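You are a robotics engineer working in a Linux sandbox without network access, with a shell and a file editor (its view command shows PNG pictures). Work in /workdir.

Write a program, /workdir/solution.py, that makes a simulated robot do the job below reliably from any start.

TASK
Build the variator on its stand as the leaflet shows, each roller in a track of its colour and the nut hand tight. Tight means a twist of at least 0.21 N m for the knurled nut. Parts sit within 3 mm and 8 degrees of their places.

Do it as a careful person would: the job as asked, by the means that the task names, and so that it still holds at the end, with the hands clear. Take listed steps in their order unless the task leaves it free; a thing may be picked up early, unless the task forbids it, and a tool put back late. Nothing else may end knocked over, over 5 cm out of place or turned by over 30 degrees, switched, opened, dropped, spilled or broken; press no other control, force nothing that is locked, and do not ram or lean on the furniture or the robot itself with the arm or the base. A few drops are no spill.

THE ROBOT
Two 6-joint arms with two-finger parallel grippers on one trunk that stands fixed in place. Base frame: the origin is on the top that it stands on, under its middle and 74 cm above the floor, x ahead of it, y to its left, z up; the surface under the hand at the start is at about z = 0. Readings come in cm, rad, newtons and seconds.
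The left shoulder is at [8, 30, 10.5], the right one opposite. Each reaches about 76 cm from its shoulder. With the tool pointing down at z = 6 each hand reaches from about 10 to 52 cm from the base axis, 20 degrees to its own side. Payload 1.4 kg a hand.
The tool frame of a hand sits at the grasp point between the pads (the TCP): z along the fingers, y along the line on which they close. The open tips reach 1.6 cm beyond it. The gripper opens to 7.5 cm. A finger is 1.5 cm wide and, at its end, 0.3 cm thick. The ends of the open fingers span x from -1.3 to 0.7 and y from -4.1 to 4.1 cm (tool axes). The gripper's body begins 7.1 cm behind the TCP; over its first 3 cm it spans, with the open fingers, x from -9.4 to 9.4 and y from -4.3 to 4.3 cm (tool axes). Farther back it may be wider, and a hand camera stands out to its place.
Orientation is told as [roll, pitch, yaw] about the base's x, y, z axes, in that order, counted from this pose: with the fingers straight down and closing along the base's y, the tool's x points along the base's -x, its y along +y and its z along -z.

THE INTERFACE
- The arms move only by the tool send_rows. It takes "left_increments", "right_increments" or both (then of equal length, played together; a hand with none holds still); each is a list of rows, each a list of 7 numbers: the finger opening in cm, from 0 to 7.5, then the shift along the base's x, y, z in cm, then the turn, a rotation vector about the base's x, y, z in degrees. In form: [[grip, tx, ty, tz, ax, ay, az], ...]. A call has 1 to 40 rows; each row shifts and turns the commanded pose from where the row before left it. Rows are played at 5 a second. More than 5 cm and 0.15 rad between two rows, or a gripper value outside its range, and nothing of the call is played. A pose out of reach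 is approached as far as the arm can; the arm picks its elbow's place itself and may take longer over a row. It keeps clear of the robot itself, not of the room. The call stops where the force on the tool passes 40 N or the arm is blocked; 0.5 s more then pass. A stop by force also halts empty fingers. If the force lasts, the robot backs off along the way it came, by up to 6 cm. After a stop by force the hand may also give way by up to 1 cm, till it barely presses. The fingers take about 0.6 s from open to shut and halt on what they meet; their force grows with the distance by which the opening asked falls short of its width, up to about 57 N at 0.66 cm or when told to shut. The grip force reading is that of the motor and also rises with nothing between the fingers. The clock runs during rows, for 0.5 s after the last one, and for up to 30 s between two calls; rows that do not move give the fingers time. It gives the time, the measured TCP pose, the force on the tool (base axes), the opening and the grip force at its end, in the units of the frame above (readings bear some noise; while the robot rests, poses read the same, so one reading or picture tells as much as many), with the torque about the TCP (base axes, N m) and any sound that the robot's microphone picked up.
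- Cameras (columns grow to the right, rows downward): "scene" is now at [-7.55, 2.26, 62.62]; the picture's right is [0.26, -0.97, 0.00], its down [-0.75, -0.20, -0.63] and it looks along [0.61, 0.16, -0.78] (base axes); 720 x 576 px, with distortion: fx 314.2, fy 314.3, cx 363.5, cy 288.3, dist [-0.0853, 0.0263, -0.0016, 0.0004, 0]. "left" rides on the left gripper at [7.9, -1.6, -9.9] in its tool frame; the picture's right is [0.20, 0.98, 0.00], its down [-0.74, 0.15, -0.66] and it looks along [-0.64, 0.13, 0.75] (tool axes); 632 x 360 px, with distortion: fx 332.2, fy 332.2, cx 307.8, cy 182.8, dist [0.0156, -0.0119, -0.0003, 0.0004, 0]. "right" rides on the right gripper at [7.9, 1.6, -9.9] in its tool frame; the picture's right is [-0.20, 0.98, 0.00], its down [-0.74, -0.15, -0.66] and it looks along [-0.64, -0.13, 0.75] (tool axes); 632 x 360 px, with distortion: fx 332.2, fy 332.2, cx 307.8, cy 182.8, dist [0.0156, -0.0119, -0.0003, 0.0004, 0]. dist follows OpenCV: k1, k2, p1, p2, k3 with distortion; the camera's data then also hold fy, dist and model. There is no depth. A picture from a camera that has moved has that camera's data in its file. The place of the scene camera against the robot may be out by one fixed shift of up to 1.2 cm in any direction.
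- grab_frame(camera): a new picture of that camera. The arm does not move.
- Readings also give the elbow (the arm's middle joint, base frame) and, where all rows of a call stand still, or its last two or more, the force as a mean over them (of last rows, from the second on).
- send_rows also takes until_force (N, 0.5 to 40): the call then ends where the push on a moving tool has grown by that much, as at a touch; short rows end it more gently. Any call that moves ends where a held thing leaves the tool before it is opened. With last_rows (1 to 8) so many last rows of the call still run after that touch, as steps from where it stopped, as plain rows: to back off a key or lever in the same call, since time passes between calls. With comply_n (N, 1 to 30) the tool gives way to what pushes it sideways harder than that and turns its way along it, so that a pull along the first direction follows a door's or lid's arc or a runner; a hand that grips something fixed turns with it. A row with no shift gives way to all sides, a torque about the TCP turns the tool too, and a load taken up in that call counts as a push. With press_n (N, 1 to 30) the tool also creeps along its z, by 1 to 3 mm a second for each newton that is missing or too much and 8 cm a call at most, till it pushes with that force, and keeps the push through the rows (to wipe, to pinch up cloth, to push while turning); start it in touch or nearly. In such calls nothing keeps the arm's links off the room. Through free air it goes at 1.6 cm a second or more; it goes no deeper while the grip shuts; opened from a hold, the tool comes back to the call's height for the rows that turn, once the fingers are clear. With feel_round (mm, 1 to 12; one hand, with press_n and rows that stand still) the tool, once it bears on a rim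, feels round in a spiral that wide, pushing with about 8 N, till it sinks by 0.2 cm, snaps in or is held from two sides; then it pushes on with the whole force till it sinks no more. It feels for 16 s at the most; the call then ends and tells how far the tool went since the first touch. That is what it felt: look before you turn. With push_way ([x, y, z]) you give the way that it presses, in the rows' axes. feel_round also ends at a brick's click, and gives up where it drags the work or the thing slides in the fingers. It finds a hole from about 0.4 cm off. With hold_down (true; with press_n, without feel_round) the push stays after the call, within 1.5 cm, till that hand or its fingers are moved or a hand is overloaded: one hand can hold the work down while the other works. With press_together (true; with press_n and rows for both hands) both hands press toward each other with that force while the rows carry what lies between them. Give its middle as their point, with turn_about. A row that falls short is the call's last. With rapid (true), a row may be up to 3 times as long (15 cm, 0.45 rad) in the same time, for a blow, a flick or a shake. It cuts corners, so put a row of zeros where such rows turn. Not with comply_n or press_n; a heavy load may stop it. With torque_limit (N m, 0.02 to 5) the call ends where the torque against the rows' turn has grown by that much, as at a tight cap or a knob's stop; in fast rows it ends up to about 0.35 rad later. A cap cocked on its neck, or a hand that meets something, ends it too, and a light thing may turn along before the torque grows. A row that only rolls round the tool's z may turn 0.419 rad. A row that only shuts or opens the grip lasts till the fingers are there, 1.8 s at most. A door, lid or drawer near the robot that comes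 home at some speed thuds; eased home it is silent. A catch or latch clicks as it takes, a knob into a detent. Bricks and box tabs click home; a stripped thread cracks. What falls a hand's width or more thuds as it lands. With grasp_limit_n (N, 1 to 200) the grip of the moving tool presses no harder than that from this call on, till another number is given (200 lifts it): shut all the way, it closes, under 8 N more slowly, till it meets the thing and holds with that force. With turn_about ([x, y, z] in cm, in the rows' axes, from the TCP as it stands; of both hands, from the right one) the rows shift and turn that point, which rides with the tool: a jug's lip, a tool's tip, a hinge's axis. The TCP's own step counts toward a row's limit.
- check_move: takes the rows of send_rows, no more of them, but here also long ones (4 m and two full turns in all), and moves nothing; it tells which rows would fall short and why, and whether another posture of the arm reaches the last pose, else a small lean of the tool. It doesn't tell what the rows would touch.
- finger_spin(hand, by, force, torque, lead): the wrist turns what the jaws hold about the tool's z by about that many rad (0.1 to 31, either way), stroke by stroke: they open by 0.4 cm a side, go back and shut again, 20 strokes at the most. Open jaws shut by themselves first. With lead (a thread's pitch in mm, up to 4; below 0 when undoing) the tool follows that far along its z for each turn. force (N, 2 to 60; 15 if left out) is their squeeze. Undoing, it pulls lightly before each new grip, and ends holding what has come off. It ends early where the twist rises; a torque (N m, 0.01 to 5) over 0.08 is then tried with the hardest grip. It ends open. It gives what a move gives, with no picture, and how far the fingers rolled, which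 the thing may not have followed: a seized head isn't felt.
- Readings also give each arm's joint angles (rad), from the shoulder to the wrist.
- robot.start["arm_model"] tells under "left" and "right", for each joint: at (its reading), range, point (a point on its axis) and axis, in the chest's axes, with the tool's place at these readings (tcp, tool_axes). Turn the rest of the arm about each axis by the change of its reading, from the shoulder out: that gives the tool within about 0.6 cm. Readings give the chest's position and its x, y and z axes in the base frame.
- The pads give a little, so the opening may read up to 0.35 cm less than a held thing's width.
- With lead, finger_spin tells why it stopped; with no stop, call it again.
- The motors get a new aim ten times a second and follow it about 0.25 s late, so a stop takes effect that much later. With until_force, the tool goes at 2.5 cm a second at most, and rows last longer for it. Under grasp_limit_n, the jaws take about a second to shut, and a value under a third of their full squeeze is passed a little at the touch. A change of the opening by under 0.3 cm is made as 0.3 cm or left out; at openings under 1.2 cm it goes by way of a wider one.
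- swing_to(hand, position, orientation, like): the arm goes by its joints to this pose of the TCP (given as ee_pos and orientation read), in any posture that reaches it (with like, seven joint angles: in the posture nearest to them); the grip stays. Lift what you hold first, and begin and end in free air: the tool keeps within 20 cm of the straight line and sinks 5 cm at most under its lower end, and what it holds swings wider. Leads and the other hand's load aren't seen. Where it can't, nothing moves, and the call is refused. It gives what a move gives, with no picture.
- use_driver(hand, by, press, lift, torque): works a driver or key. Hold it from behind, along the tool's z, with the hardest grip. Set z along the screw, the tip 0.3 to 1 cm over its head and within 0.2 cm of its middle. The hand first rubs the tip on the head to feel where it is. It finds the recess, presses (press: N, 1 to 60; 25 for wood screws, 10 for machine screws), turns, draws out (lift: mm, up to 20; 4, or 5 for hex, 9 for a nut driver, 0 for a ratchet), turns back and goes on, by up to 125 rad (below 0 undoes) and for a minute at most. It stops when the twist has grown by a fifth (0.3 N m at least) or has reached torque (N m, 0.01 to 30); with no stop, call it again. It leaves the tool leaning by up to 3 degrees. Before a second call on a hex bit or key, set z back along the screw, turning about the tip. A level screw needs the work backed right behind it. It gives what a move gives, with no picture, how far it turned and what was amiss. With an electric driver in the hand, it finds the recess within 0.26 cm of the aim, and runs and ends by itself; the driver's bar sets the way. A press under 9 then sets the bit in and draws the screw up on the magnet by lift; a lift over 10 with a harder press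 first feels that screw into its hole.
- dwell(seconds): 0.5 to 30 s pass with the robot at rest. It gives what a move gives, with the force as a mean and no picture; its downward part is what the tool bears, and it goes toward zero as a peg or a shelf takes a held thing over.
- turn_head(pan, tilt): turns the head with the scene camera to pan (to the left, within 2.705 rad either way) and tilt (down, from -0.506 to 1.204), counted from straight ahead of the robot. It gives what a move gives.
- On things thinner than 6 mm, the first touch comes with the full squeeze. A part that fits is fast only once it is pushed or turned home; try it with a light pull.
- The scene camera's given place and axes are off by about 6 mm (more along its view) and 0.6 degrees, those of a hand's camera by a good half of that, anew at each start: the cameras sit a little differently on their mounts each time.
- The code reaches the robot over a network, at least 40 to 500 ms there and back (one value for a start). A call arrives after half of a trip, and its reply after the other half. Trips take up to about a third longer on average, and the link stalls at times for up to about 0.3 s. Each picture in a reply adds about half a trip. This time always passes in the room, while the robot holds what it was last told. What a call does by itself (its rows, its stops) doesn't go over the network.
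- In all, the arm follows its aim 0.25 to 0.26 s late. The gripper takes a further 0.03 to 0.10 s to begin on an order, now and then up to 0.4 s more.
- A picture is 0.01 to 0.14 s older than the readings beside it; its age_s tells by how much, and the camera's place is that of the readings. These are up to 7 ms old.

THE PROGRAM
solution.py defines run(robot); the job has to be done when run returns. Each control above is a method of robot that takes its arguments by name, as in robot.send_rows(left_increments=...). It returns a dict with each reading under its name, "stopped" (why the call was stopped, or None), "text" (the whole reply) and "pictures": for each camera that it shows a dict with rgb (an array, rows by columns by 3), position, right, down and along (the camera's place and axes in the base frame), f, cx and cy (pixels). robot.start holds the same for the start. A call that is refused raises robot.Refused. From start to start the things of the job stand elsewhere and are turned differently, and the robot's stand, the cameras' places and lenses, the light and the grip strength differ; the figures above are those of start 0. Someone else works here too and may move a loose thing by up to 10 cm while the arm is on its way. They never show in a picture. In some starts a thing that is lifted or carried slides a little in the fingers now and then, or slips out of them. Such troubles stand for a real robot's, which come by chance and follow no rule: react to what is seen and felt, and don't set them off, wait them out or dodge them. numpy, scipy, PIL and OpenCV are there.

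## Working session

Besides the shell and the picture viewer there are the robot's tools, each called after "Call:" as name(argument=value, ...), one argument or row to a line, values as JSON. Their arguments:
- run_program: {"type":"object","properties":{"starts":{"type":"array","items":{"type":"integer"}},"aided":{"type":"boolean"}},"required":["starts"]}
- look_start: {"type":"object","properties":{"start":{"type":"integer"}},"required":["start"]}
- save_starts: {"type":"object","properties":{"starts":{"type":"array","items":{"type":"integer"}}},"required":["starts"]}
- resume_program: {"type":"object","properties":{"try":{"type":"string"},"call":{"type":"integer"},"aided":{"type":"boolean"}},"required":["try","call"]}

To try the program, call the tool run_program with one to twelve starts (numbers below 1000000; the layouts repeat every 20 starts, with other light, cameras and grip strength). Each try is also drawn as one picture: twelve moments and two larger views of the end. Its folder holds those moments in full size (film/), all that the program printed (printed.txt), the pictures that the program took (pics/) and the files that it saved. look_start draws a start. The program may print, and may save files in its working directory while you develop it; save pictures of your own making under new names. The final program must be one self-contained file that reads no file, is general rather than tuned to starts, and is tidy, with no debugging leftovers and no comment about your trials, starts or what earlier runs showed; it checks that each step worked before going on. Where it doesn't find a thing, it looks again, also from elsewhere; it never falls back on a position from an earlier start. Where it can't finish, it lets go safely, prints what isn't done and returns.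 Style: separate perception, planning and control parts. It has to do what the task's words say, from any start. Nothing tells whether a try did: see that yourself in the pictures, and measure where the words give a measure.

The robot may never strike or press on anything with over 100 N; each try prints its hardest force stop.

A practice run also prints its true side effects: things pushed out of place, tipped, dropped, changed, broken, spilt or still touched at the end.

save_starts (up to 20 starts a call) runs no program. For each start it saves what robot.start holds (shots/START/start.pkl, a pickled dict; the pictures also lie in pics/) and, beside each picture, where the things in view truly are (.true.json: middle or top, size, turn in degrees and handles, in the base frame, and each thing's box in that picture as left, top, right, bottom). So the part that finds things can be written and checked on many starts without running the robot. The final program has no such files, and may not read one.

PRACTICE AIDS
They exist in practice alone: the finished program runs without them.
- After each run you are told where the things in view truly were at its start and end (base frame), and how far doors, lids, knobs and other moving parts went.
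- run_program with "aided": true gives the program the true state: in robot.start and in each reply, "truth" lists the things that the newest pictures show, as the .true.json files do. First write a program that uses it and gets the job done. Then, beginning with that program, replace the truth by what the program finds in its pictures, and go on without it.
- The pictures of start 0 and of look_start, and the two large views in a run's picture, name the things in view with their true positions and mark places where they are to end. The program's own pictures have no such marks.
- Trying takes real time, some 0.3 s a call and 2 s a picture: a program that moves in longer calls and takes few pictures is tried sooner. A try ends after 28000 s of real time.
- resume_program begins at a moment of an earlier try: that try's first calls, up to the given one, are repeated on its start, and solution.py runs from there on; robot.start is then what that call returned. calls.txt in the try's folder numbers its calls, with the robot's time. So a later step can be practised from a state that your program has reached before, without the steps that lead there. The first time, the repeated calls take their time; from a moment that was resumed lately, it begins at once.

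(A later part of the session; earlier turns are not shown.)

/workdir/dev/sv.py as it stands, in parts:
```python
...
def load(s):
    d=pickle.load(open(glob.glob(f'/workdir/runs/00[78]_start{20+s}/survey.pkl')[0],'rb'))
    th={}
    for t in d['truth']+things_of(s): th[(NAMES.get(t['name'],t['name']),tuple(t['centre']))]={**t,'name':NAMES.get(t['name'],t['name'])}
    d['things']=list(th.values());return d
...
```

```bash
cd /workdir/dev; cat src/h_arm.py src/i_job.py harness.py
```

```text
# ======================================================================================
# Control: one arm
# ======================================================================================

FRICTION = np.array([2.2, 3.6, 4.2, 2.8, 2.4, 2.4]) * 1e-3  # how far each joint trails its command
SHUT, OPEN = 0.0, 7.5


class Arm:
    """Moves a hand to true poses, making up for the joints' errors and friction."""

    def __init__(self, robot, side):
        self.robot, self.side = robot, side
        self.model = ArmModel(robot.start, side)
        self._read(robot.start)
        self.wanted, self.command = self.joints.copy(), self.joints.copy()
        self.way = np.zeros(6)  # the side of its friction on which each joint is driven
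        self.order = OPEN
        self.load = None  # (shape, pose in the tool frame) of what the hand holds
        self.read_mount = inv(self.read_pose) @ Picture(robot.start["pictures"][side]).pose
        self.mount = self.read_mount

    def _read(self, reply):
        rotation = Rotation.from_euler("xyz", reply[f"{self.side}_orientation"]).as_matrix()
        self.read_pose = pose_of(rotation, reply[f"{self.side}_ee_pos"]) @ DOWN
        guess = np.array(reply[f"{self.side}_joint angles"])[MOVING]
        self.joints = self.model.solve(self.read_pose, guess, self.model.read_poses)[0][0]
        self.width = reply[f"{self.side}_grip_width"]
        self.reply = reply

    @property
    def pose(self):
        return self.model.true_poses(self.joints)[0]

    def look(self):
        """A picture from the hand's camera, at its true pose."""
        picture = Picture(self.robot.grab_frame(camera=self.side)["pictures"][self.side])
        picture.read_pose, picture.read_mount = picture.pose, inv(self.read_pose) @ picture.pose
        picture.gripper = Gripper(self.width)
        self.place_picture(picture)
        return picture

    def place_picture(self, picture):
        picture.joints = self.model.solve(picture.read_pose @ inv(self.read_mount), self.joints,
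                                          self.model.read_poses)[0][0]
        picture.tool = self.model.true_poses(picture.joints)[0]
        picture.pose = picture.tool @ self.mount
        picture.screens = [(picture.gripper, picture.tool)]

    def play(self, path, hold=0, free=True, **options):
        """Drives the joints through the rows of `path`. `free` says that the hand ends out of touch."""
        slack = self.command - self.wanted - FRICTION * self.way
        commands = [self.command]
        for joints in path:
            change = joints - self.wanted
            self.way = np.where(np.abs(change) > 3e-4, np.sign(change), self.way)
            self.wanted = joints
            commands.append(joints + slack + FRICTION * self.way)
        poses = self.model.read_poses(np.array(commands + commands[-1:] * hold))
        steps = [step_between(a, b) for a, b in zip(poses, poses[1:])]
        rows = [[float(self.order), *step[:3].tolist(), *np.degrees(step[3:]).tolist()] for step in steps]
        self.command = commands[-1]
        for first in range(0, len(rows), 40):
            self._read(self.robot.send_rows(**{f"{self.side}_increments": rows[first:first + 40]}, **options))
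            if self.reply["stopped"]:
                self.restart()
                return False
        if free:
            self.wanted = self.joints.copy()
        return True

    def restart(self):
        """Takes the command to be where the hand is, as it is after a stop or a move of the robot's own."""
        self.wanted, self.command, self.way = self.joints.copy(), self.joints.copy(), np.zeros(6)

    def along(self, poses, **options):
        joints, room = self.model.solve(np.array(poses), self.wanted)
        if room.min() < -0.03:
            raise Trouble(f"the {self.side} arm cannot reach that far")
        return self.play(joints, **options)

    def line(self, goal, pace=0.6, **options):
        """A straight move at `pace` cm a row."""
        start = self.model.true_poses(self.wanted)[0]
        step = step_between(start, goal, FINGERTIP)
        count = int(max(norm(step[:3]) / pace, norm(step[3:]) / 0.08)) + 1
        return self.along([moved(start, step * (k + 1) / count, FINGERTIP) for k in range(count)], **options)

    def settle(self, goal, tolerance=0.05, tries=4):
        """Corrects until the fingertips read within `tolerance` of the goal across, and twice that in height."""
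        for _ in range(tries):
            miss = step_between(self.pose, goal, FINGERTIP)
            if norm(miss[:3] * [1, 1, 0.5]) < tolerance and norm(miss[3:]) < radians(0.6):
                break
            self.line(goal, 0.4, hold=1)

    def fingers(self, opening, rows=1, **options):
        self.order = opening
        self.play([], hold=rows, free=False, **options)


# ======================================================================================
# The job
# ======================================================================================

PARKED = np.array([0.0, -0.45, 2.1, 0.45, pi / 2, 0.0])  # joints: out of the way and out of the scene picture
STAND_VIEWS = radians([(0, 10, 0), (-70, 5, -15), (-100, 28, 10), (0, 35, 0), (100, 28, -10), (70, 5, 15), (0, -8, 0)])
ON_COLLAR = shift(0, 0, 3.0)
IN_TRACK = shift(2.85, 0, 1.95)
ON_BUSH = shift(0, 0, 2.6)
IN_NOTCH = shift(4.1, 0, 1.0)
ON_PLATE = shift(0, 0, 8.2)


@dataclass(eq=False)
class Piece:
    """Something that is on the stand, or the stand itself."""
    shape: Shape
    pose: np.ndarray


@dataclass
class Seat:
    """Where a part belongs: at `offset` from the piece `on`. It first meets something `entry` above there."""
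    on: Piece
    offset: np.ndarray
    entry: float

    @property
    def pose(self):
        return self.on.pose @ self.offset


class Job:
    def __init__(self, robot):
        self.robot = robot
        self.arms = {side: Arm(robot, side) for side in SIDES}
        self.models = {side: arm.model for side, arm in self.arms.items()}
        self.built = []
        self.loose = []
        self.fences = np.zeros((0, 3))

    # ---- moving about

    def obstacles(self, but=None):
        clouds = [self.fences] + [apply(piece.pose, piece.shape.cloud) for piece in self.built]
        return np.vstack(clouds + [thing.cloud for thing in self.loose if thing is not but])

    def go_joints(self, arm, joints):
        arm.play(route(arm.model, arm.wanted, joints, arm.width, arm.load, self.obstacles()), hold=1)

    def park(self, arm):
        if np.abs(arm.joints - PARKED).max() > 0.1:
            self.go_joints(arm, PARKED)

    def go(self, arm, pose):
        for other in self.arms.values():
            if other is not arm:
                self.park(other)
        joints, room = arm.model.solve(pose)
        if room[0] < -0.02:
            raise Trouble(f"the {arm.side} arm cannot reach that far")
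        self.go_joints(arm, joints[0])

    def look(self, arm, but=None):
        picture = arm.look()
        picture.screens += [(piece.shape, piece.pose) for piece in self.built if piece is not but]
        return picture

    # ---- looking

    def calibrate(self, arm):
        stand = self.built[0].pose
        pictures, seen = [], []
        first = Picture(self.robot.start["pictures"][arm.side])
        first.gripper = Gripper(arm.width)
        arm.mount = sight_fingers([first], arm.read_mount).pose
        for roll, lean, sway in STAND_VIEWS:
            pose = viewpoint(arm.model, apply(stand, 4 * UP), (-2.5, 0, 9), self.obstacles(),
                             10.5 if pictures else 12.5, roll, lean, sway)
            if pose is None:
                continue
            self.go(arm, pose)
            picture = arm.look()
            fit = sight_stand(picture, stand, 3.5 if len(pictures) < 2 else 1.6)
            note('stand', arm.side, fit.score, step_between(stand, fit.pose), show=(picture, [(STAND, fit.pose)]))  # DEBUG
            if fit.score > 0.25:
                pictures.append(picture)
                seen.append(inv(picture.pose) @ fit.pose)
                arm.model.calibrate(np.array([p.joints for p in pictures]), arm.mount @ np.array(seen), stand)
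        if len(pictures) < 4:
            raise Trouble(f"the {arm.side} camera does not show the stand")
        mounts = [step_between(arm.read_mount, picture.read_mount) for picture in pictures]
        arm.read_mount = moved(arm.read_mount, np.mean(mounts, 0))
        arm.mount = sight_fingers(pictures, arm.mount).pose
        for picture in pictures:
            arm.place_picture(picture)
        worst = arm.model.calibrate(np.array([p.joints for p in pictures]), arm.mount @ np.array(seen), stand)
        note('calibrated', worst, np.degrees(arm.model.errors[:12]), arm.model.errors[12:15], np.degrees(arm.model.errors[15:17]), np.std(mounts, 0) * [1, 1, 1, 57, 57, 57])  # DEBUG

    def examine(self, thing):
        """Looks at a loose thing from close by."""
        sight = (-2.5, 0, 7.5) if thing.kind.shape.radius > 3 else (0, 0, 5.5)
        for arm in sorted(self.arms.values(), key=lambda arm: norm(thing.place - arm.model.base)):
            pose = viewpoint(arm.model, thing.place, sight, self.obstacles(thing), thing.place[2] + 3)
            if pose is not None:
                arm.order = OPEN
                self.go(arm, pose)
                picture = self.look(arm)
                fit = sight_loose([picture], thing.kind, thing.place)
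                note('examine', thing.kind.name, fit.score, thing.place, fit.pose[:3, 3], np.degrees(tilt_of(fit.pose)), show=(picture, [(thing.kind.shape, fit.pose)]))  # DEBUG
                return fit
        return None

    def resight(self, picture, piece):
        screens = picture.screens
        picture.screens = [screen for screen in screens if screen[1] is not piece.pose]
        fit = sight_again([picture], piece.shape, piece.pose, spread(0.3, 0.2, 0.4, 3))
        picture.screens = screens
        note('  resight', fit.score, step_between(piece.pose, fit.pose) * [1, 1, 1, 57, 57, 57])  # DEBUG
        if fit.score > 0.2:
            piece.pose = fit.pose

    # ---- handling

    def take(self, arm, thing, pose, grip):
        """Grips the part that lies at `pose` and lifts it clear."""
        kind = thing.kind
        arm.order = kind.width + 1.4
        self.go(arm, shift(0, 0, 1.8) @ pose @ grip)
        picture = self.look(arm)
        fit = sight_again([picture], kind.shape, pose, spread(0.4, 0.12, 1.5, 4), 0.8)
        note('  again', fit.score, step_between(pose, fit.pose) * [1, 1, 1, 57, 57, 57], show=(picture, [(kind.shape, fit.pose)]))  # DEBUG
        pose = fit.pose
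        arm.order = kind.width + 1.0
        arm.line(shift(0, 0, 1.0) @ pose @ grip)
        arm.settle(shift(0, 0, 1.0) @ pose @ grip, 0.1, 2)
        arm.line(pose @ grip, 0.3, hold=1, free=False)
        note('  at grip', step_between(pose @ grip, arm.pose) * [1, 1, 1, 57, 57, 57])  # DEBUG
        arm.fingers(SHUT, 2)
        held = inv(arm.pose) @ pose
        note('  shut', arm.width, arm.reply[arm.side + '_finger_force'], step_between(pose @ grip, arm.pose) * [1, 1, 1, 57, 57, 57])  # DEBUG
        arm.line(shift(0, 0, 1.8) @ pose @ grip, 0.5)
        note('  lifted', arm.width, arm.reply['stopped'])  # DEBUG
        if not kind.width - 0.6 < arm.width < kind.width + 0.3:
            return False
        arm.load = (kind.shape, centred(held, inv(grip), kind.shape.middle))
        self.loose.remove(thing)
        return True

    def aim(self, arm, seat):
        """Looks at the held part and its seat; returns the tool pose that seats it."""
        picture = self.look(arm)
        shape, before = arm.load
        screens, picture.screens = picture.screens, picture.screens[:1]
        fit = sight_held(picture, shape, before)
        arm.load = (shape, fit.pose)
        note('  held', fit.score, step_between(before, fit.pose) * [1, 1, 1, 57, 57, 57])  # DEBUG
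        picture.screens = screens + [(shape, picture.tool @ fit.pose)]
        self.resight(picture, seat.on)
        note('  off', step_between(seat.pose, picture.tool @ fit.pose) * [1, 1, 1, 57, 57, 57], show=(picture, [(shape, picture.tool @ fit.pose), (seat.on.shape, seat.on.pose)]))  # DEBUG
        return seat.pose @ inv(fit.pose)

    def insert(self, arm, seat, clear):
        goal = seat.pose @ inv(arm.load[1])
        self.go(arm, shift(0, 0, clear) @ goal)
        goal = self.aim(arm, seat)
        for attempt in range(4):
            arm.line(shift(0, 0, seat.entry + 0.3) @ goal, 0.5, hold=1)
            arm.settle(shift(0, 0, seat.entry + 0.3) @ goal)
            goal = self.aim(arm, seat)
            arm.settle(shift(0, 0, seat.entry + 0.3) @ goal, 0.035)
            note('  settled', step_between(goal, arm.pose, FINGERTIP) * [1, 1, 1, 57, 57, 57])  # DEBUG
            arm.line(shift(0, 0, seat.entry - 0.8) @ goal, 0.15, hold=1, free=False)
            miss = step_between(goal, arm.pose, FINGERTIP)
            note('  engaged', miss * [1, 1, 1, 57, 57, 57], arm.reply[arm.side + '_ft_force'])  # DEBUG
            if miss[2] < seat.entry - 0.4:
                break
        arm.line(shift(0, 0, -0.5) @ goal, 0.3, hold=1, free=False)
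        miss = step_between(goal, arm.pose, FINGERTIP)
        note('  down', miss * [1, 1, 1, 57, 57, 57], arm.reply[arm.side + '_ft_force'], arm.reply['text'].split('chest position')[0][-0:0])  # DEBUG
        return goal

    def let_go(self, arm, kind, rise=2.5):
        here = arm.pose
        arm.line(here, hold=0, free=False)
        arm.fingers(kind.width + 0.5, 2)
        arm.load = None
        arm.line(shift(0, 0, rise) @ here, 0.6, hold=1)

    def install(self, name, seats, clear):
        kind = KINDS[name]
        thing = min((t for t in self.loose if t.kind is kind), key=lambda t: t.place[0])
        fit = self.examine(thing)
        plan = plan_seating(self.models, kind, fit.pose, [seat.pose for seat in seats], clear, self.obstacles(thing))
        if plan is None:
            raise Trouble(f"no way to seat the {name}")
        seat = min(seats, key=lambda seat: norm(seat.pose - plan.goal))
        arm = self.arms[plan.side]
        note('plan', name, plan.side, plan.cost, 'lean', np.degrees(np.arccos(-plan.grip[2, 2])), arm.model.solve(np.array([fit.pose, plan.goal]) @ plan.grip)[0])  # DEBUG
        if not self.take(arm, thing, fit.pose, plan.grip):
            raise Trouble(f"missed the {name}")
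        self.insert(arm, seat, clear)
        self.let_go(arm, kind)
        picture = self.look(arm)
        fit = sight_again([picture], kind.shape, seat.pose, spread(0.3, 0.4, 3, 4))
        note('placed', name, fit.score, step_between(seat.pose, fit.pose) * [1, 1, 1, 57, 57, 57], show=(picture, [(kind.shape, fit.pose)]))  # DEBUG
        self.built.append(Piece(kind.shape, fit.pose))
        return seat

    def run(self):
        for arm in self.arms.values():
            self.park(arm)
        stand, self.loose = survey(self.robot)
        stand = Piece(STAND, stand)
        self.built.append(stand)
        for side in ("right", "left"):
            self.calibrate(self.arms[side])
        self.install("bush", [Seat(stand, ON_COLLAR @ spin(a), 6.25) for a in angles(12)], 7.0)
        way = heading(stand.pose[:3, 3] - self.models["right"].base)
        self.install("pulley", [Seat(stand, ON_COLLAR @ spin(way + a), 4.0) for a in angles(6)], 6.9)
        pulley = self.built[-1]
        for name, start in (("red roller", -pi / 6), ("blue roller", pi / 6)):
            free = list(angles(3) + start)
            while free:
                seats = [Seat(pulley, spin(a) @ IN_TRACK @ spin(b), 1.25) for a in free for b in (0, pi)]
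                seat = self.install(name, seats, 2.3)
                free.pop([s is seat for s in seats].index(True) // 2)
        self.install("ramp plate", [Seat(pulley, ON_BUSH @ spin(a), 2.15) for a in angles(3)], 3.2)
        plate = self.built[-1]
        free = list(angles(3))
        while free:
            seats = [Seat(plate, spin(a) @ IN_NOTCH, 1.3) for a in free]
            seat = self.install("slide piece", seats, 2.3)
            free.pop([s is seat for s in seats].index(True))


def run(robot):
    try:
        Job(robot).run()
    except Trouble as trouble:
        print("Not done:", trouble)


# ---------------- development harness
import pickle, os, time, traceback, sys
np.set_printoptions(precision=2, suppress=True, linewidth=220)
_LOG = []; _SHOW = []; _NOTES = []


def note(*a, show=None):
    _NOTES.append(' '.join(str(x) for x in [f"[{len(_LOG) - 1}]", *[round(float(x), 2) if isinstance(x, (float, np.floating)) else x for x in a], *([f'#{len(_SHOW)}'] if show else [])]))
    if OFFLINE is True: print(_NOTES[-1])
    if show is not None:
        _SHOW.append((a[0], show[0], list(show[0].screens), show[1]) if OFFLINE else None)


class Logged:
    def __init__(self, robot, past):
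        self._r = robot; self._past = past; self.Refused = getattr(robot, 'Refused', RuntimeError)
        self.start = past[0] if past else robot.start
        _LOG.append(self.start)

    def __getattr__(self, name):
        def call(**kw):
            k = len(_LOG)
            if k < len(self._past):
                n, _, r = self._past[k]
                if n != name: raise EOFError(f'replay differs at {k}: {n} vs {name}')
            elif self._r is None: raise EOFError('end of log')
            else: r = getattr(self._r, name)(**kw)
            _LOG.append((name, kw, r))
            if r.get('stopped'): note('   STOPPED', name, r['stopped'])
            extra = [x for x in r if not x.startswith(('left_', 'right_', 'chest', 'head pan', 'left joints', 'right joints')) and x not in ('stopped', 'text', 'time', 'pictures', 'truth', 'taken') and r[x]]
            if extra: note('   EXTRA', name, {x: r[x] for x in extra})
            return r
        return call


_real_run = run
OFFLINE = False


def run(robot):
    past = []
    if RESUME and robot.start.get('time', 1) != 0.0:
        past = pickle.load(open(f'/workdir/runs/{RESUME[0]}/log.pkl', 'rb'))[:RESUME[1] + 1]
    t = time.time(); c = time.process_time()
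    try:
        _real_run(Logged(robot, past))
    except Exception:
        traceback.print_exc(file=sys.stdout)
    finally:
        pickle.dump(_LOG, open('log.pkl', 'wb')); open('notes.txt', 'w').write('\n'.join(_NOTES) + '\n')
        print('real', round(time.time() - t), 'cpu', round(time.process_time() - c), 'calls', len(_LOG))
```

```bash
cd /workdir/dev; cat replay.py lib.py truthpose.py sv.py t3.py t4.py; nproc; free -g
```

```text
import sys
exec(open("/workdir/dev/lib.py").read())
exec(open('/workdir/dev/harness.py').read());OFFLINE=True
def replay(name,upto=None):
    past=pickle.load(open(glob.glob(f'/workdir/runs/{name}*/log.pkl')[0],'rb'))[:upto]
    try: _real_run(Logged(None,past))
    except EOFError as e: print(e)
def shows(idx,out='/workdir/tmp/m.png',cols=3,w=560,h=420,crop=True):
    ims=[]
    for i in idx:
        tag,p,scr,items=_SHOW[i]
        p.screens=[s for s in scr if not any(s[0] is it[0] and norm(s[1]-it[1])<1.0 for it in items)]
        ims.append(fitto(overlay(p,items,crop=crop,text=f'{i} {tag}'),w,h))
    mont(ims,out,cols)
if __name__=='__main__':
    replay(sys.argv[1]);idx=eval('['+sys.argv[2]+']') if len(sys.argv)>2 else []
    if idx: shows(idx)
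import glob,pickle,os,time
for _f in sorted(glob.glob('/workdir/dev/src/*.py')): exec(compile(open(_f).read(),_f,'exec'))
from mont import mont
np.set_printoptions(precision=2,suppress=True,linewidth=200)
def overlay(pic,items,scale=3,pad=14,gamma=.8,crop=True,text=''):
    im=cv2.resize((255*(pic.rgb[...,::-1]/255.)**gamma).astype(np.uint8),None,fx=scale,fy=scale,interpolation=cv2.INTER_CUBIC);al=[]
    for (shape,pose),c in zip(items,[(255,0,255),(0,255,0),(255,255,0),(0,255,255)]*4):
        uv=pic.edges_of(shape,pose)[1];al.append(uv)
        for p in uv: cv2.circle(im,tuple(int(x) for x in np.round(((p+.5)*scale-.5)*16)),int(6*scale),c,-1,cv2.LINE_AA,4)
    al=np.vstack(al) if al else []
    if crop and len(al):
        lo=(np.maximum(al.min(0)-pad,0)*scale).astype(int);hi=((al.max(0)+pad)*scale).astype(int);im=im[lo[1]:hi[1],lo[0]:hi[0]]
    im=im[::-1,::-1].copy();cv2.putText(im,text,(3,14),0,.5,(0,255,255),1,cv2.LINE_AA)
    return im
def fitto(im,w,h):
    s=min(w/im.shape[1],h/im.shape[0]);return cv2.resize(im,None,fx=s,fy=s,interpolation=cv2.INTER_AREA)
import json
NAMES={'steel bush':'bush','pulley face':'pulley','knurled nut':'nut'}
def things_of(s):
    th={}
    for f in glob.glob(f'/workdir/shots/{s}/pics/*.true.json'):
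        for t in json.load(open(f))['things']: th[(t['name'],tuple(t['centre']))]=t
    return [{**t,'name':NAMES.get(t['name'],t['name'])} for t in th.values()]
def tpose(t):
    n=t['name'];c=np.array(t['centre'],float)
    if n=='variator stand': return shift(c[0],c[1],0)
    k=KINDS[n];y=radians(t['yaw']-(90 if n in('pulley','ramp plate') else 0))
    return shift(c)@spin(y)@shift(-(np.array([0,0,2.45]) if n=='pulley' else np.array([0,0,1.3]) if n=='ramp plate' else k.shape.middle))
from lib import *
exec(open('truthpose.py').read())
def load(s):
    d=pickle.load(open(glob.glob(f'/workdir/runs/00[78]_start{20+s}/survey.pkl')[0],'rb'))
    th={}
    for t in d['truth']+things_of(s): th[(NAMES.get(t['name'],t['name']),tuple(t['centre']))]={**t,'name':NAMES.get(t['name'],t['name'])}
    d['things']=list(th.values());return d
def pics(d):
    out=[Picture(x) for x in d['scene']]
    for x,pose,tool in d['hand']:
        p=Picture(x);p.pose=pose;p.tool=tool;p.gripper=Gripper(7.5);p.screens=[(p.gripper,tool)];out.append(p)
    return out
def ortho(p,h=0.9,S=6):
    X,Y=np.meshgrid(np.arange(66,4,-1/S),np.arange(62,-56,-1/S),indexing='ij')
    return p.sample(p.rgb,p.project(np.dstack([X,Y,X*0+h])))
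from lib import *
exec(open('truthpose.py').read())
for s in range(20):
    st=pickle.load(open(f'../shots/{s}/start.pkl','rb'));M={k:ArmModel(st,k) for k in SIDES};th=things_of(s)
    S=tpose([t for t in th if t['name']=='variator stand'][0]);t0=time.time()
    def cl(items): return np.vstack([apply(p,sh.cloud) for sh,p in items])
    out=[]
    def tag(p): return '-' if p is None else p.side[0]
    for n,z,rise in(('bush',3,6.6),('pulley',3,6.6),('ramp plate',5.6,2.5),('nut',8.2,1.5)):
        for t in th:
            if t['name']==n: out.append(n[:3]+':'+tag(plan_seating(M,KINDS[n],tpose(t),[S@shift(0,0,z)@spin(a) for a in angles(12 if n!='ramp plate' else 3)],rise,cl([(STAND,S)]))))
    for yaw in radians([0,15,30,45]):
        Pp=S@shift(0,0,3)@spin(heading(S[:3,3]-M['right'].base)+yaw);ob=cl([(STAND,S),(BUSH,Pp),(PULLEY,Pp)]);o=''
        r=max((t for t in th if t['name']=='red roller'),key=lambda t:t['centre'][1])
        for k in range(6):
            o+=tag(plan_seating(M,KINDS['red roller'],tpose(r),[Pp@spin(pi/6+k*pi/3)@shift(2.8,0,1.95)@spin(a) for a in (0,pi)],1.8,ob))
        o+=' ';Pl=Pp@shift(0,0,2.6);ob=np.vstack([ob,cl([(PLATE,Pl)])])
        for t in [t for t in th if t['name']=='slide piece']:
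            o+=''.join(tag(plan_seating(M,KINDS['slide piece'],tpose(t),[Pl@spin(a)@shift(4.1,0,1.0)],1.7,ob)) for a in angles(3))+'/'
        out.append(o)
    print(s,round(norm(S[:2,3]-M['right'].base[:2])),*out,round(time.time()-t0,1),sep='  ')
from sv import *
import sys
ims=[];worst={}
for s in range(20):
    d=load(s);T=d['things'];S=tpose([t for t in T if t['name']=='variator stand'][0])
    for i in (0,1,2):
        t0=time.time();p=Picture(d['scene'][i]);v=TopView(p);st=v.stand()
        if st is None: print(s,i,'NO STAND');continue
        off=st[:3,3]-S[:3,3];p.screens=[(STAND,st)];o=f'{s} {i} off {off[:2].round(1)} '
        for k in KINDS.values():
            L=v.leads(k,st);tr=[np.array(t['centre']) for t in T if t['name']==k.name]
            rk=[]
            for c in tr:
                dd=[norm((l.place-off-c)[:2]) for l in L];j=int(np.argmin(dd)) if L else 0
                rk.append((j,round(dd[j],1),round(float(L[j].strength),2)) if L and dd[j]<3 else (99,9,0))
            f=[l.strength for l in L if min(norm((l.place-off-c)[:2]) for c in tr)>3]
            w=worst.setdefault(k.name,[]);w.append((max(r[1] for r in rk),min(r[2] for r in rk),max(f,default=0)))
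            if max(r[0] for r in rk)>=len(tr) or max(r[1] for r in rk)>1.6: o+=f' | {k.name} {rk}'
        if '|' in o or norm(off)>2: print(o)
        if i==0:
            im=p.sample(p.rgb,v.pixels)[...,::-1].copy();im[v.uprights>0]//=2
            for sp in v.free_spots(): cv2.circle(im,(int((sp[1]+62)*5),int((sp[0]-9)*5)),1,(0,255,255),-1)
            ims.append(cv2.resize(im[::-1,::-1],None,fx=.6,fy=.6,interpolation=cv2.INTER_AREA))
print(time.time()-t0)
for k,w in worst.items(): w=np.array(w);print(k,'err',np.percentile(w[:,0],[50,90,100]),'true',np.percentile(w[:,1],[0,10,50]),'false',np.percentile(w[:,2],[50,90,100]))
mont(ims,'../tmp/m.png',4)
2
               total        used        free      shared  buff/cache   available
Mem:               3           0           3           0           0           3
Swap:              0           0           0
```

View /workdir/start0/pics/000_scene.png

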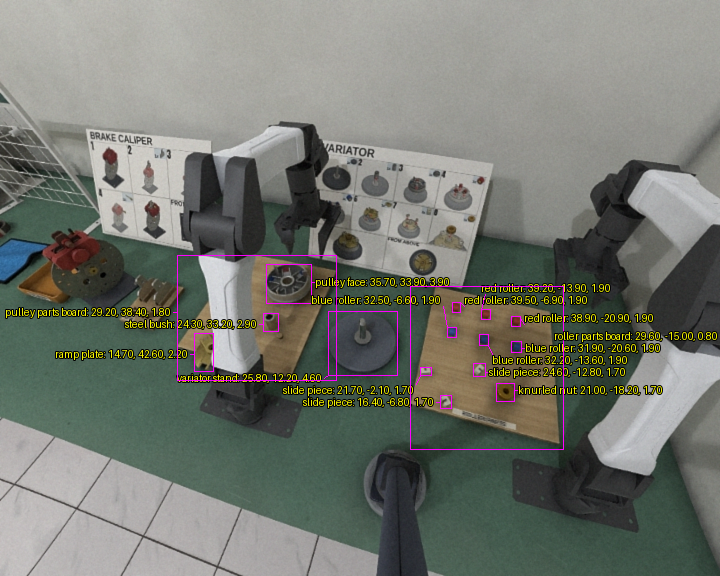

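View /workdir/tmp/m.png

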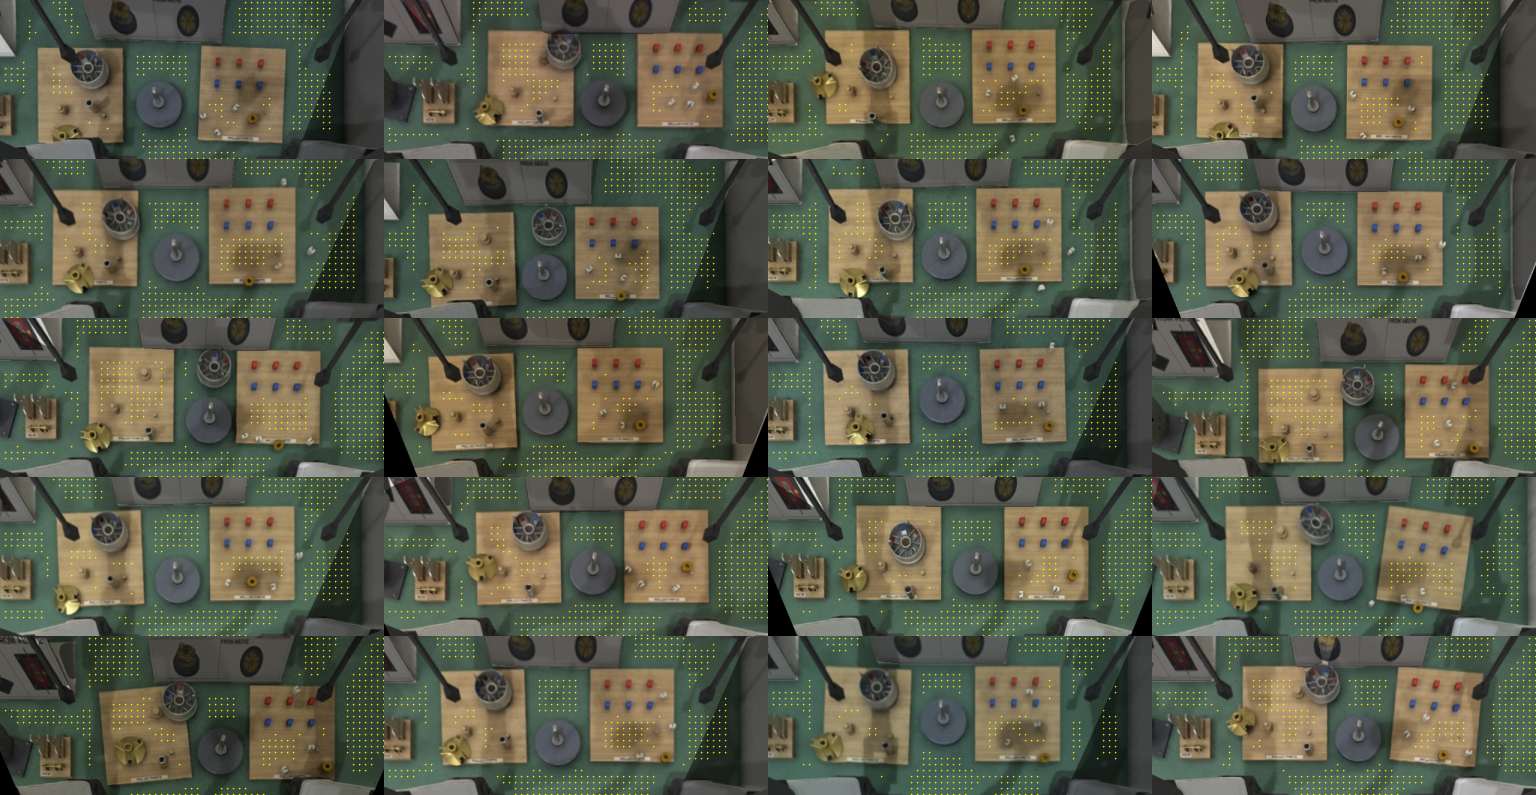

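```bash
cd /workdir; ls runs runs/006_start13 | head -70; cut -c1-190 runs/006_start13/printed.txt | grep -v "^ *\[.*stand" | head -90
```

```text
runs:
002_start1
003_start1
004_start13
005_start15
006_start13
007_start20
007_start21
007_start22
007_start23
007_start24
007_start25
007_start26
007_start27
007_start28
007_start29
008_start30
008_start31
008_start32
008_start33
008_start34
008_start35
008_start36
008_start37
008_start38
008_start39
009_start20
009_start33
010_start33

runs/006_start13:
calls.txt
film
film.png
log.pkl
pics
printed.txt
solution.py
   EXTRA 3 {'taken': ''}
   EXTRA 5 {'taken': ''}
   EXTRA 7 {'taken': ''}
   EXTRA 9 {'taken': ''}
   EXTRA 11 {'taken': ''}
   EXTRA 13 {'taken': ''}
   EXTRA 15 {'taken': ''}
   EXTRA 17 {'taken': ''}
[18] calibrated 1.24 [ 0.31 -0.33  0.03 -2.66  0.22  2.04 -0.    0.25 -0.01  0.65  0.56  0.  ] [-0.99 -0.38 -0.07] [-0.37 -0.44] [0.02 0.03 0.02 0.02 0.06 0.03]
   EXTRA 20 {'taken': ''}
   EXTRA 22 {'taken': ''}
   EXTRA 24 {'taken': ''}
   EXTRA 26 {'taken': ''}
   EXTRA 28 {'taken': ''}
   EXTRA 30 {'taken': ''}
   EXTRA 32 {'taken': ''}
[33] calibrated 1.11 [ 0.14  0.1   0.6  -1.71  1.    2.68  0.    0.1   0.03  0.66  0.53 -0.  ] [-0.42  0.23  0.08] [ 0.51 -0.75] [0.04 0.04 0.02 0.04 0.05 0.02]
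   EXTRA 34 {'taken': ''}
[35] examine bush 0.54 [23.5 16.9  3.1] [23.22 17.27  0.47] 0.98 #14
[35] plan bush left 0.69 lean 15.0 [[ 0.61 -0.22  2.34  0.8   1.56  0.05]
 [ 0.92  0.46  1.46  0.97  1.51 -0.16]]
   EXTRA 36 {'taken': ''}
[37]   again 0.61 [ 0.06  0.05  0.1   0.12  0.3  -0.  ] #15
[39]   at grip [-0.02 -0.03  0.05  0.15  0.28 -0.24]
[40]   shut 2.3 58.4 [ 0.01 -0.03 -0.03  0.25  0.22 -0.44]
[41]   lifted 2.3 None
   EXTRA 42 {'taken': ''}
[43]   held 0.57 [ 0.01  0.   -0.19  0.41 -0.34 -0.21]
[43]   resight 0.58 [-0.03 -0.11  0.   -0.16 -0.15 -0.  ]
[43]   off [-0.25  0.17  7.15 -0.28  0.54  0.2 ] #16
   EXTRA 45 {'taken': ''}
[46]   held 0.6 [-0.03  0.01  0.05  0.1   0.09 -0.05]
[46]   resight 0.59 [ 0.01 -0.   -0.01 -0.09  0.01 -0.01]
[46]   off [-0.05 -0.07  6.53  0.06  0.29 -0.02] #17
[50]   settled [-0.08 -0.01  6.48  0.24  0.18 -0.05]
[51]   engaged [-0.02 -0.01  5.33 -0.09 -0.05  0.08] [1.1, -0.6, 0.1]
[52]   down [ 0.12 -0.12  2.24 -1.89 -1.77  0.12] [0.2, -0.2, 12.0] 
   EXTRA 55 {'taken': ''}
[56] placed bush 0.4 [ 0.05 -0.05 -0.06  0.46  0.19  0.  ] #18
   EXTRA 57 {'taken': ''}
[58] examine pulley 0.71 [42.5 17.1  4.1] [42.17 17.67  1.33] 0.57 #19
[58] plan pulley left 0.82 lean 22.0 [[ 0.35  0.28  1.8   0.71  1.69  0.31]
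 [ 0.9   0.35  1.63  0.8   1.41 -0.37]]
   EXTRA 59 {'taken': ''}
[60]   again 0.68 [-0.02 -0.02  0.03  0.19  0.06  0.03] #20
[64]   at grip [-0.04 -0.07  0.04 -0.09  0.05 -0.03]
[65]   shut 3.35 58.1 [-0.02 -0.08 -0.06  0.23 -0.13 -0.02]
[66]   lifted 3.35 None
   EXTRA 67 {'taken': ''}
[68]   held 0.6 [-0.04  0.    0.01  0.05 -0.11  0.02]
[68]   resight 0.32 [-0.06 -0.03  0.05 -0.01 -0.01  0.  ]
[68]   off [-0.12  0.35  6.69  0.52  0.6   0.01] #21
   EXTRA 73 {'taken': ''}
[74]   held 0.61 [ 0.    0.    0.   -0.04 -0.   -0.02]
[74]   resight 0.42 [ 0.14  0.05 -0.02 -0.04 -0.   -0.  ]
[74]   off [-0.28  0.03  4.36  0.11  0.09 -0.16] #22
[78]   settled [ 0.1  -0.02  4.24 -0.17 -0.03 -0.03]
[79]   engaged [-0.03  0.02  3.19 -0.18 -0.03 -0.08] [2.2, -1.5, -2.5]
[80]   down [-0.07 -0.01 -0.09 -0.   -0.03 -0.06] [0.5, -0.2, 0.8] 
   EXTRA 83 {'taken': ''}
[84] placed pulley 0.69 [-0.07  0.06 -0.09  0.08  0.1  -0.13] #23
   EXTRA 86 {'taken': ''}
[87] examine red roller 0.64 [ 45.9 -19.4   2.1] [ 45.7  -18.94   1.78] 0.29 #24
[87] plan red roller right 1.5 lean 15.0 [[ 0.27  0.53  1.49  0.91  1.62  0.2 ]
 [ 0.85  0.41  1.53  1.01  1.43 -0.53]]
   EXTRA 88 {'taken': ''}
[89]   again 0.69 [-0.01 -0.02  0.06 -1.    0.   -1.73] #25
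[91]   at grip [-0.01 -0.06  0.04 -0.    0.1  -0.35]
[92]   shut 1.36 57.8 [-0.03 -0.07  0.01 -0.11  0.38 -0.67]
[93]   lifted 1.36 None
   EXTRA 94 {'taken': ''}
[95]   held 0.3 [-0.02  0.   -0.01 -0.19  0.04 -0.43]
[95]   resight 0.68 [-0.    0.15 -0.04  0.18  0.03  0.7 ]
[95]   off [-0.02 -0.2   2.19 -0.12  0.13 -0.27] #26
   EXTRA 100 {'taken': ''}
[101]   held 0.32 [-0.63  0.03  0.86  0.02  0.05  0.71]
[101]   resight 0.68 [ 0.09 -0.05  0.04  0.03 -0.03 -0.1 ]
[101]   off [ 0.08  0.76  0.66 -0.    0.17 -1.06] #27
[105]   settled [ 0.08 -0.    1.66  0.13 -0.23 -0.06]
[106]   engaged [ 0.22  0.2   0.86  0.65 -0.59 -0.12] [0.9, 0.4, 0.8]
   EXTRA 109 {'taken': ''}
[110]   held 0.31 [-0.06  0.01 -0.02 -0.1  -0.03 -0.1 ]
[110]   resight 0.69 [ 0.03 -0.08 -0.06 -0.1   0.05 -0.08]
[110]   off [0.01 0.14 1.63 0.18 0.07 0.3 ] #28
[114]   settled [ 0.04  0.13  1.57  0.53 -0.42  0.1 ]
[115]   engaged [ 0.07  0.17  1.06  0.48 -0.41  0.1 ] [-0.1, 1.4, 4.7]
   EXTRA 120 {'taken': ''}
[121]   held 0.34 [ 0.01  0.01  0.01 -0.07 -0.01  0.02]
[121]   resight 0.68 [ 0.07 -0.12  0.03 -0.16 -0.13 -0.02]
[121]   off [-0.01  0.14  1.63  0.54  0.22 -0.27] #29
```

```bash
cd /workdir; cut -c1-150 runs/006_start13/printed.txt | grep -v "EXTRA" | grep -E "plan|placed|down|engaged|Not|real|Trace|Error" | tail -n +11 | head -70; python - <<'E'
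import pickle
L=pickle.load(open('/workdir/runs/006_start13/log.pkl','rb'))
print(L[52][2]['text'][:1500]); print(L[52][2].keys())
print(L[0].keys()); print(L[0]['arm_model']['right'])
E
```

```text
[115]   engaged [ 0.07  0.17  1.06  0.48 -0.41  0.1 ] [-0.1, 1.4, 4.7]
[126]   engaged [ 0.08  0.16  1.05  0.67 -0.45  0.18] [0.5, 2.9, 5.2]
[137]   engaged [ 0.08  0.15  1.04  0.49 -0.53  0.1 ] [1.7, 3.0, 5.4]
[138]   down [ 0.2   0.33  0.88  1.25 -1.15  0.1 ] [0.6, 3.6, 7.3] 
[142] placed red roller 0.49 [-0.41 -0.32 -0.03 -0.63 -3.18 -0.07] #31
[144] plan red roller right 1.51 lean 15.0 [[0.08 0.48 1.57 0.88 1.54 0.03]
[162]   engaged [-0.05  0.1   0.53  0.   -0.06 -0.05] [1.5, 0.5, 0.0]
[163]   down [-0.09  0.06  0.18 -0.   -0.06  0.06] [1.0, 0.9, 6.0] 
[167] placed red roller 0.67 [-0.35  0.04  0.33 -1.45 -0.48 -1.02] #36
[169] plan red roller right 2.11 lean 8.0 [[-0.05  0.57  1.4   1.08  1.62 -0.05]
[185]   engaged [-0.11  0.02  0.37 -0.14  0.2  -0.22] [-1.0, 0.2, 0.8]
[186]   down [-0.07 -0.01  0.33 -0.05  0.05 -0.2 ] [2.9, 0.7, 7.3] 
[190] placed red roller 0.69 [ 0.35 -0.29  0.01 -1.2   1.08 -1.73] #41
[192] plan blue roller right 1.43 lean 15.0 [[0.29 0.28 1.86 0.79 1.57 0.23]
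[211]   engaged [ 0.07 -0.01  0.47  0.07 -0.12  0.09] [0.7, -0.2, 0.8]
[212]   down [ 0.09  0.03  0.1   0.28 -0.34  0.12] [1.6, 1.8, 5.3] 
[216] placed blue roller 0.59 [ 0.32  0.1   0.02 -2.5  -0.85  0.5 ] #46
[218] plan blue roller right 1.55 lean 15.0 [[ 0.1   0.23  1.92  0.78  1.55  0.05]
[235]   engaged [-0.01  0.05  0.46 -0.04 -0.08  0.25] [1.0, 0.7, -0.1]
[236]   down [ 0.02  0.05  0.12 -0.01 -0.3   0.19] [1.6, 1.0, 6.5] 
[240] placed blue roller 0.59 [-0.03 -0.05  0.34 -0.06 -0.26 -3.47] #51
[242] plan blue roller right 2.19 lean 8.0 [[-0.04  0.35  1.78  0.93  1.66 -0.06]
[257]   engaged [0.01 0.04 0.54 0.1  0.2  0.47] [-0.4, 0.3, 0.6]
[258]   down [-0.05  0.06  0.13  0.28 -0.02  0.42] [0.5, 0.3, 5.4] 
[262] placed blue roller 0.7 [-0.27  0.2   0.06  2.34 -2.06  0.04] #56
[265] plan ramp plate left 0.76 lean 15.0 [[-0.14 -0.06  2.2   0.77  1.56 -0.06]
[282]   engaged [-0.08  0.01  1.45 -0.22 -0.15 -0.1 ] [0.4, -0.7, -1.5]
[283]   down [ 0.02  0.15  0.43 -0.57 -0.81  0.16] [-2.2, 0.7, 2.2] 
[287] placed ramp plate 0.67 [ 0.04  0.29  0.4   4.77 -2.96  0.56] #61
[290] plan slide piece right 1.51 lean 8.0 [[ 0.04 -0.21  2.37  0.92  1.47 -0.68]
[309]   engaged [-0.07 -0.04  0.51 -0.1   0.1  -0.24] [0.7, 0.1, 0.2]
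[310]   down [-0.02 -0.03 -0.27 -0.01 -0.03 -0.22] [-0.3, 1.2, 2.7] 
[314] placed slide piece 0.61 [-0.2   0.01  0.03 -0.73  0.78 -1.12] #66
[316] plan slide piece left 1.23 lean 22.0 [[ 1.19  0.93  0.83  1.05  1.66  0.16]
[334]   engaged [-0.17  0.13  0.53 -0.03  0.18 -0.19] [1.1, -1.0, 2.4]
[335]   down [-0.14  0.14  0.45 -0.61 -0.35 -0.07] [0.4, -0.4, 5.2] 
[339] placed slide piece 0.3 [-0.57  0.14  0.27 -1.92  0.79  3.93] #71
[342] plan slide piece right 1.36 lean 8.0 [[ 0.51  0.18  1.98  0.95  1.69  1.  ]
[358]   engaged [ 0.06  0.02  0.45  0.06 -0.13 -0.14] [0.0, 0.0, 2.1]
[359]   down [ 0.05  0.1  -0.11  0.23 -0.27 -0.08] [0.7, 0.7, 4.8] 
[363] placed slide piece 0.6 [-0.04 -0.01  0.09 -0.25 -1.43 -0.62] #76
real 880 cpu 51 calls 363
time: 118.9
left_ee_pos: [30.28, -2.62, 9.03]
left_orientation: [0.0, -0.297, -1.095]
left_ft_force: [0.7, 1.2, -1.3]
left_torque: [0.12, 0.32, 0.0]
left_grip_width: 2.3
left_finger_force: 58.2
left_joint angles: [0.929, 0.417, 0.0, 1.447, 0.984, 1.522, -0.159]
left_elbow: [13.61, 19.81, 34.62]
right_ee_pos: [40.07, -30.09, 22.42]
right_orientation: [0.0, -1.04, -0.007]
right_ft_force: [0.6, -0.7, 0.8]
right_torque: [-0.01, 0.03, 0.03]
right_grip_width: 7.49
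right_finger_force: 0.0
right_joint angles: [0.0, -0.443, 0.0, 2.096, 0.449, 1.578, 0.003]
right_elbow: [-3.31, -29.99, 34.31]
left joints allow a turn about the tool's z of: [1.92, -2.269]
chest position: [0.02, -0.0, 10.49]
chest axes: [[1.0, 0.0, 0.0], [0.0, 1.0, 0.0], [0.0, 0.0, 1.0]]
head pan, tilt: [0.112, 0.939]
dict_keys(['stopped', 'text', 'time', 'left_ee_pos', 'left_orientation', 'left_ft_force', 'left_torque', 'left_grip_width', 'left_finger_force', 'left_joint angles', 'left_elbow', 'right_ee_pos', 'right_orientation', 'right_ft_force', 'right_torque', 'right_grip_width', 'right_finger_force', 'right_joint angles', 'right_elbow', "left joints allow a turn about the tool's z of", 'chest position', 'chest axes', 'head pan, tilt', 'truth', 'pictures'])
dict_keys(['stopped', 'text', 'time', 'left_ee_pos', 'left_orientation', 'left_ft_force', 'left_torque', 'left_grip_width', 'left_finger_force', 'left_joint angles', 'left_elbow', 'right_ee_pos', 'right_orientation', 'right_ft_force', 'right_torque', 'right_grip_width', 'right_finger_force', 'right_joint angles', 'right_elbow', 'chest position', 'chest axes', 'head pan, tilt', 'truth', 'pictures', 'arm_model'])
{'at': [0.00663, 0.46077, 0.0, 1.26833, 1.44409, 1.56573, 0.00471], 'range': [[-2.58309, 3.01942], [-1.53589, 2.05949], [0.0, 0.0], [0.03491, 3.05433], [-1.53589, 1.53589], [0.03491, 3.10669], [-2.05949, 2.05949]], 'point': [[6.0, -30.0, -4.09], [8.0, -29.98, 0.0], [8.0, -29.98, 0.0], [19.74, -29.91, 23.65], [44.88, -29.74, 25.72], [48.59, -29.72, 18.2], [44.53, -29.73, 14.79]], 'axis': [[0.0, 0.0, 1.0], [-0.0066, 1.0, 0.0], [0.0, 0.0, 0.0], [-0.0066, 1.0, 0.0], [-0.0066, 1.0, 0.0], [-0.9995, -0.0066, 0.0314], [-0.0314, 0.0048, -0.9995]], 'slides': [False, False, False, False, False, False, False], 'tcp':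 [39.72, -29.67, 1.84], 'tool_axes': [[-0.9995, -0.0019, 0.0314], [-0.0017, 1.0, 0.0048], [-0.0314, 0.0048, -0.9995]]}
```

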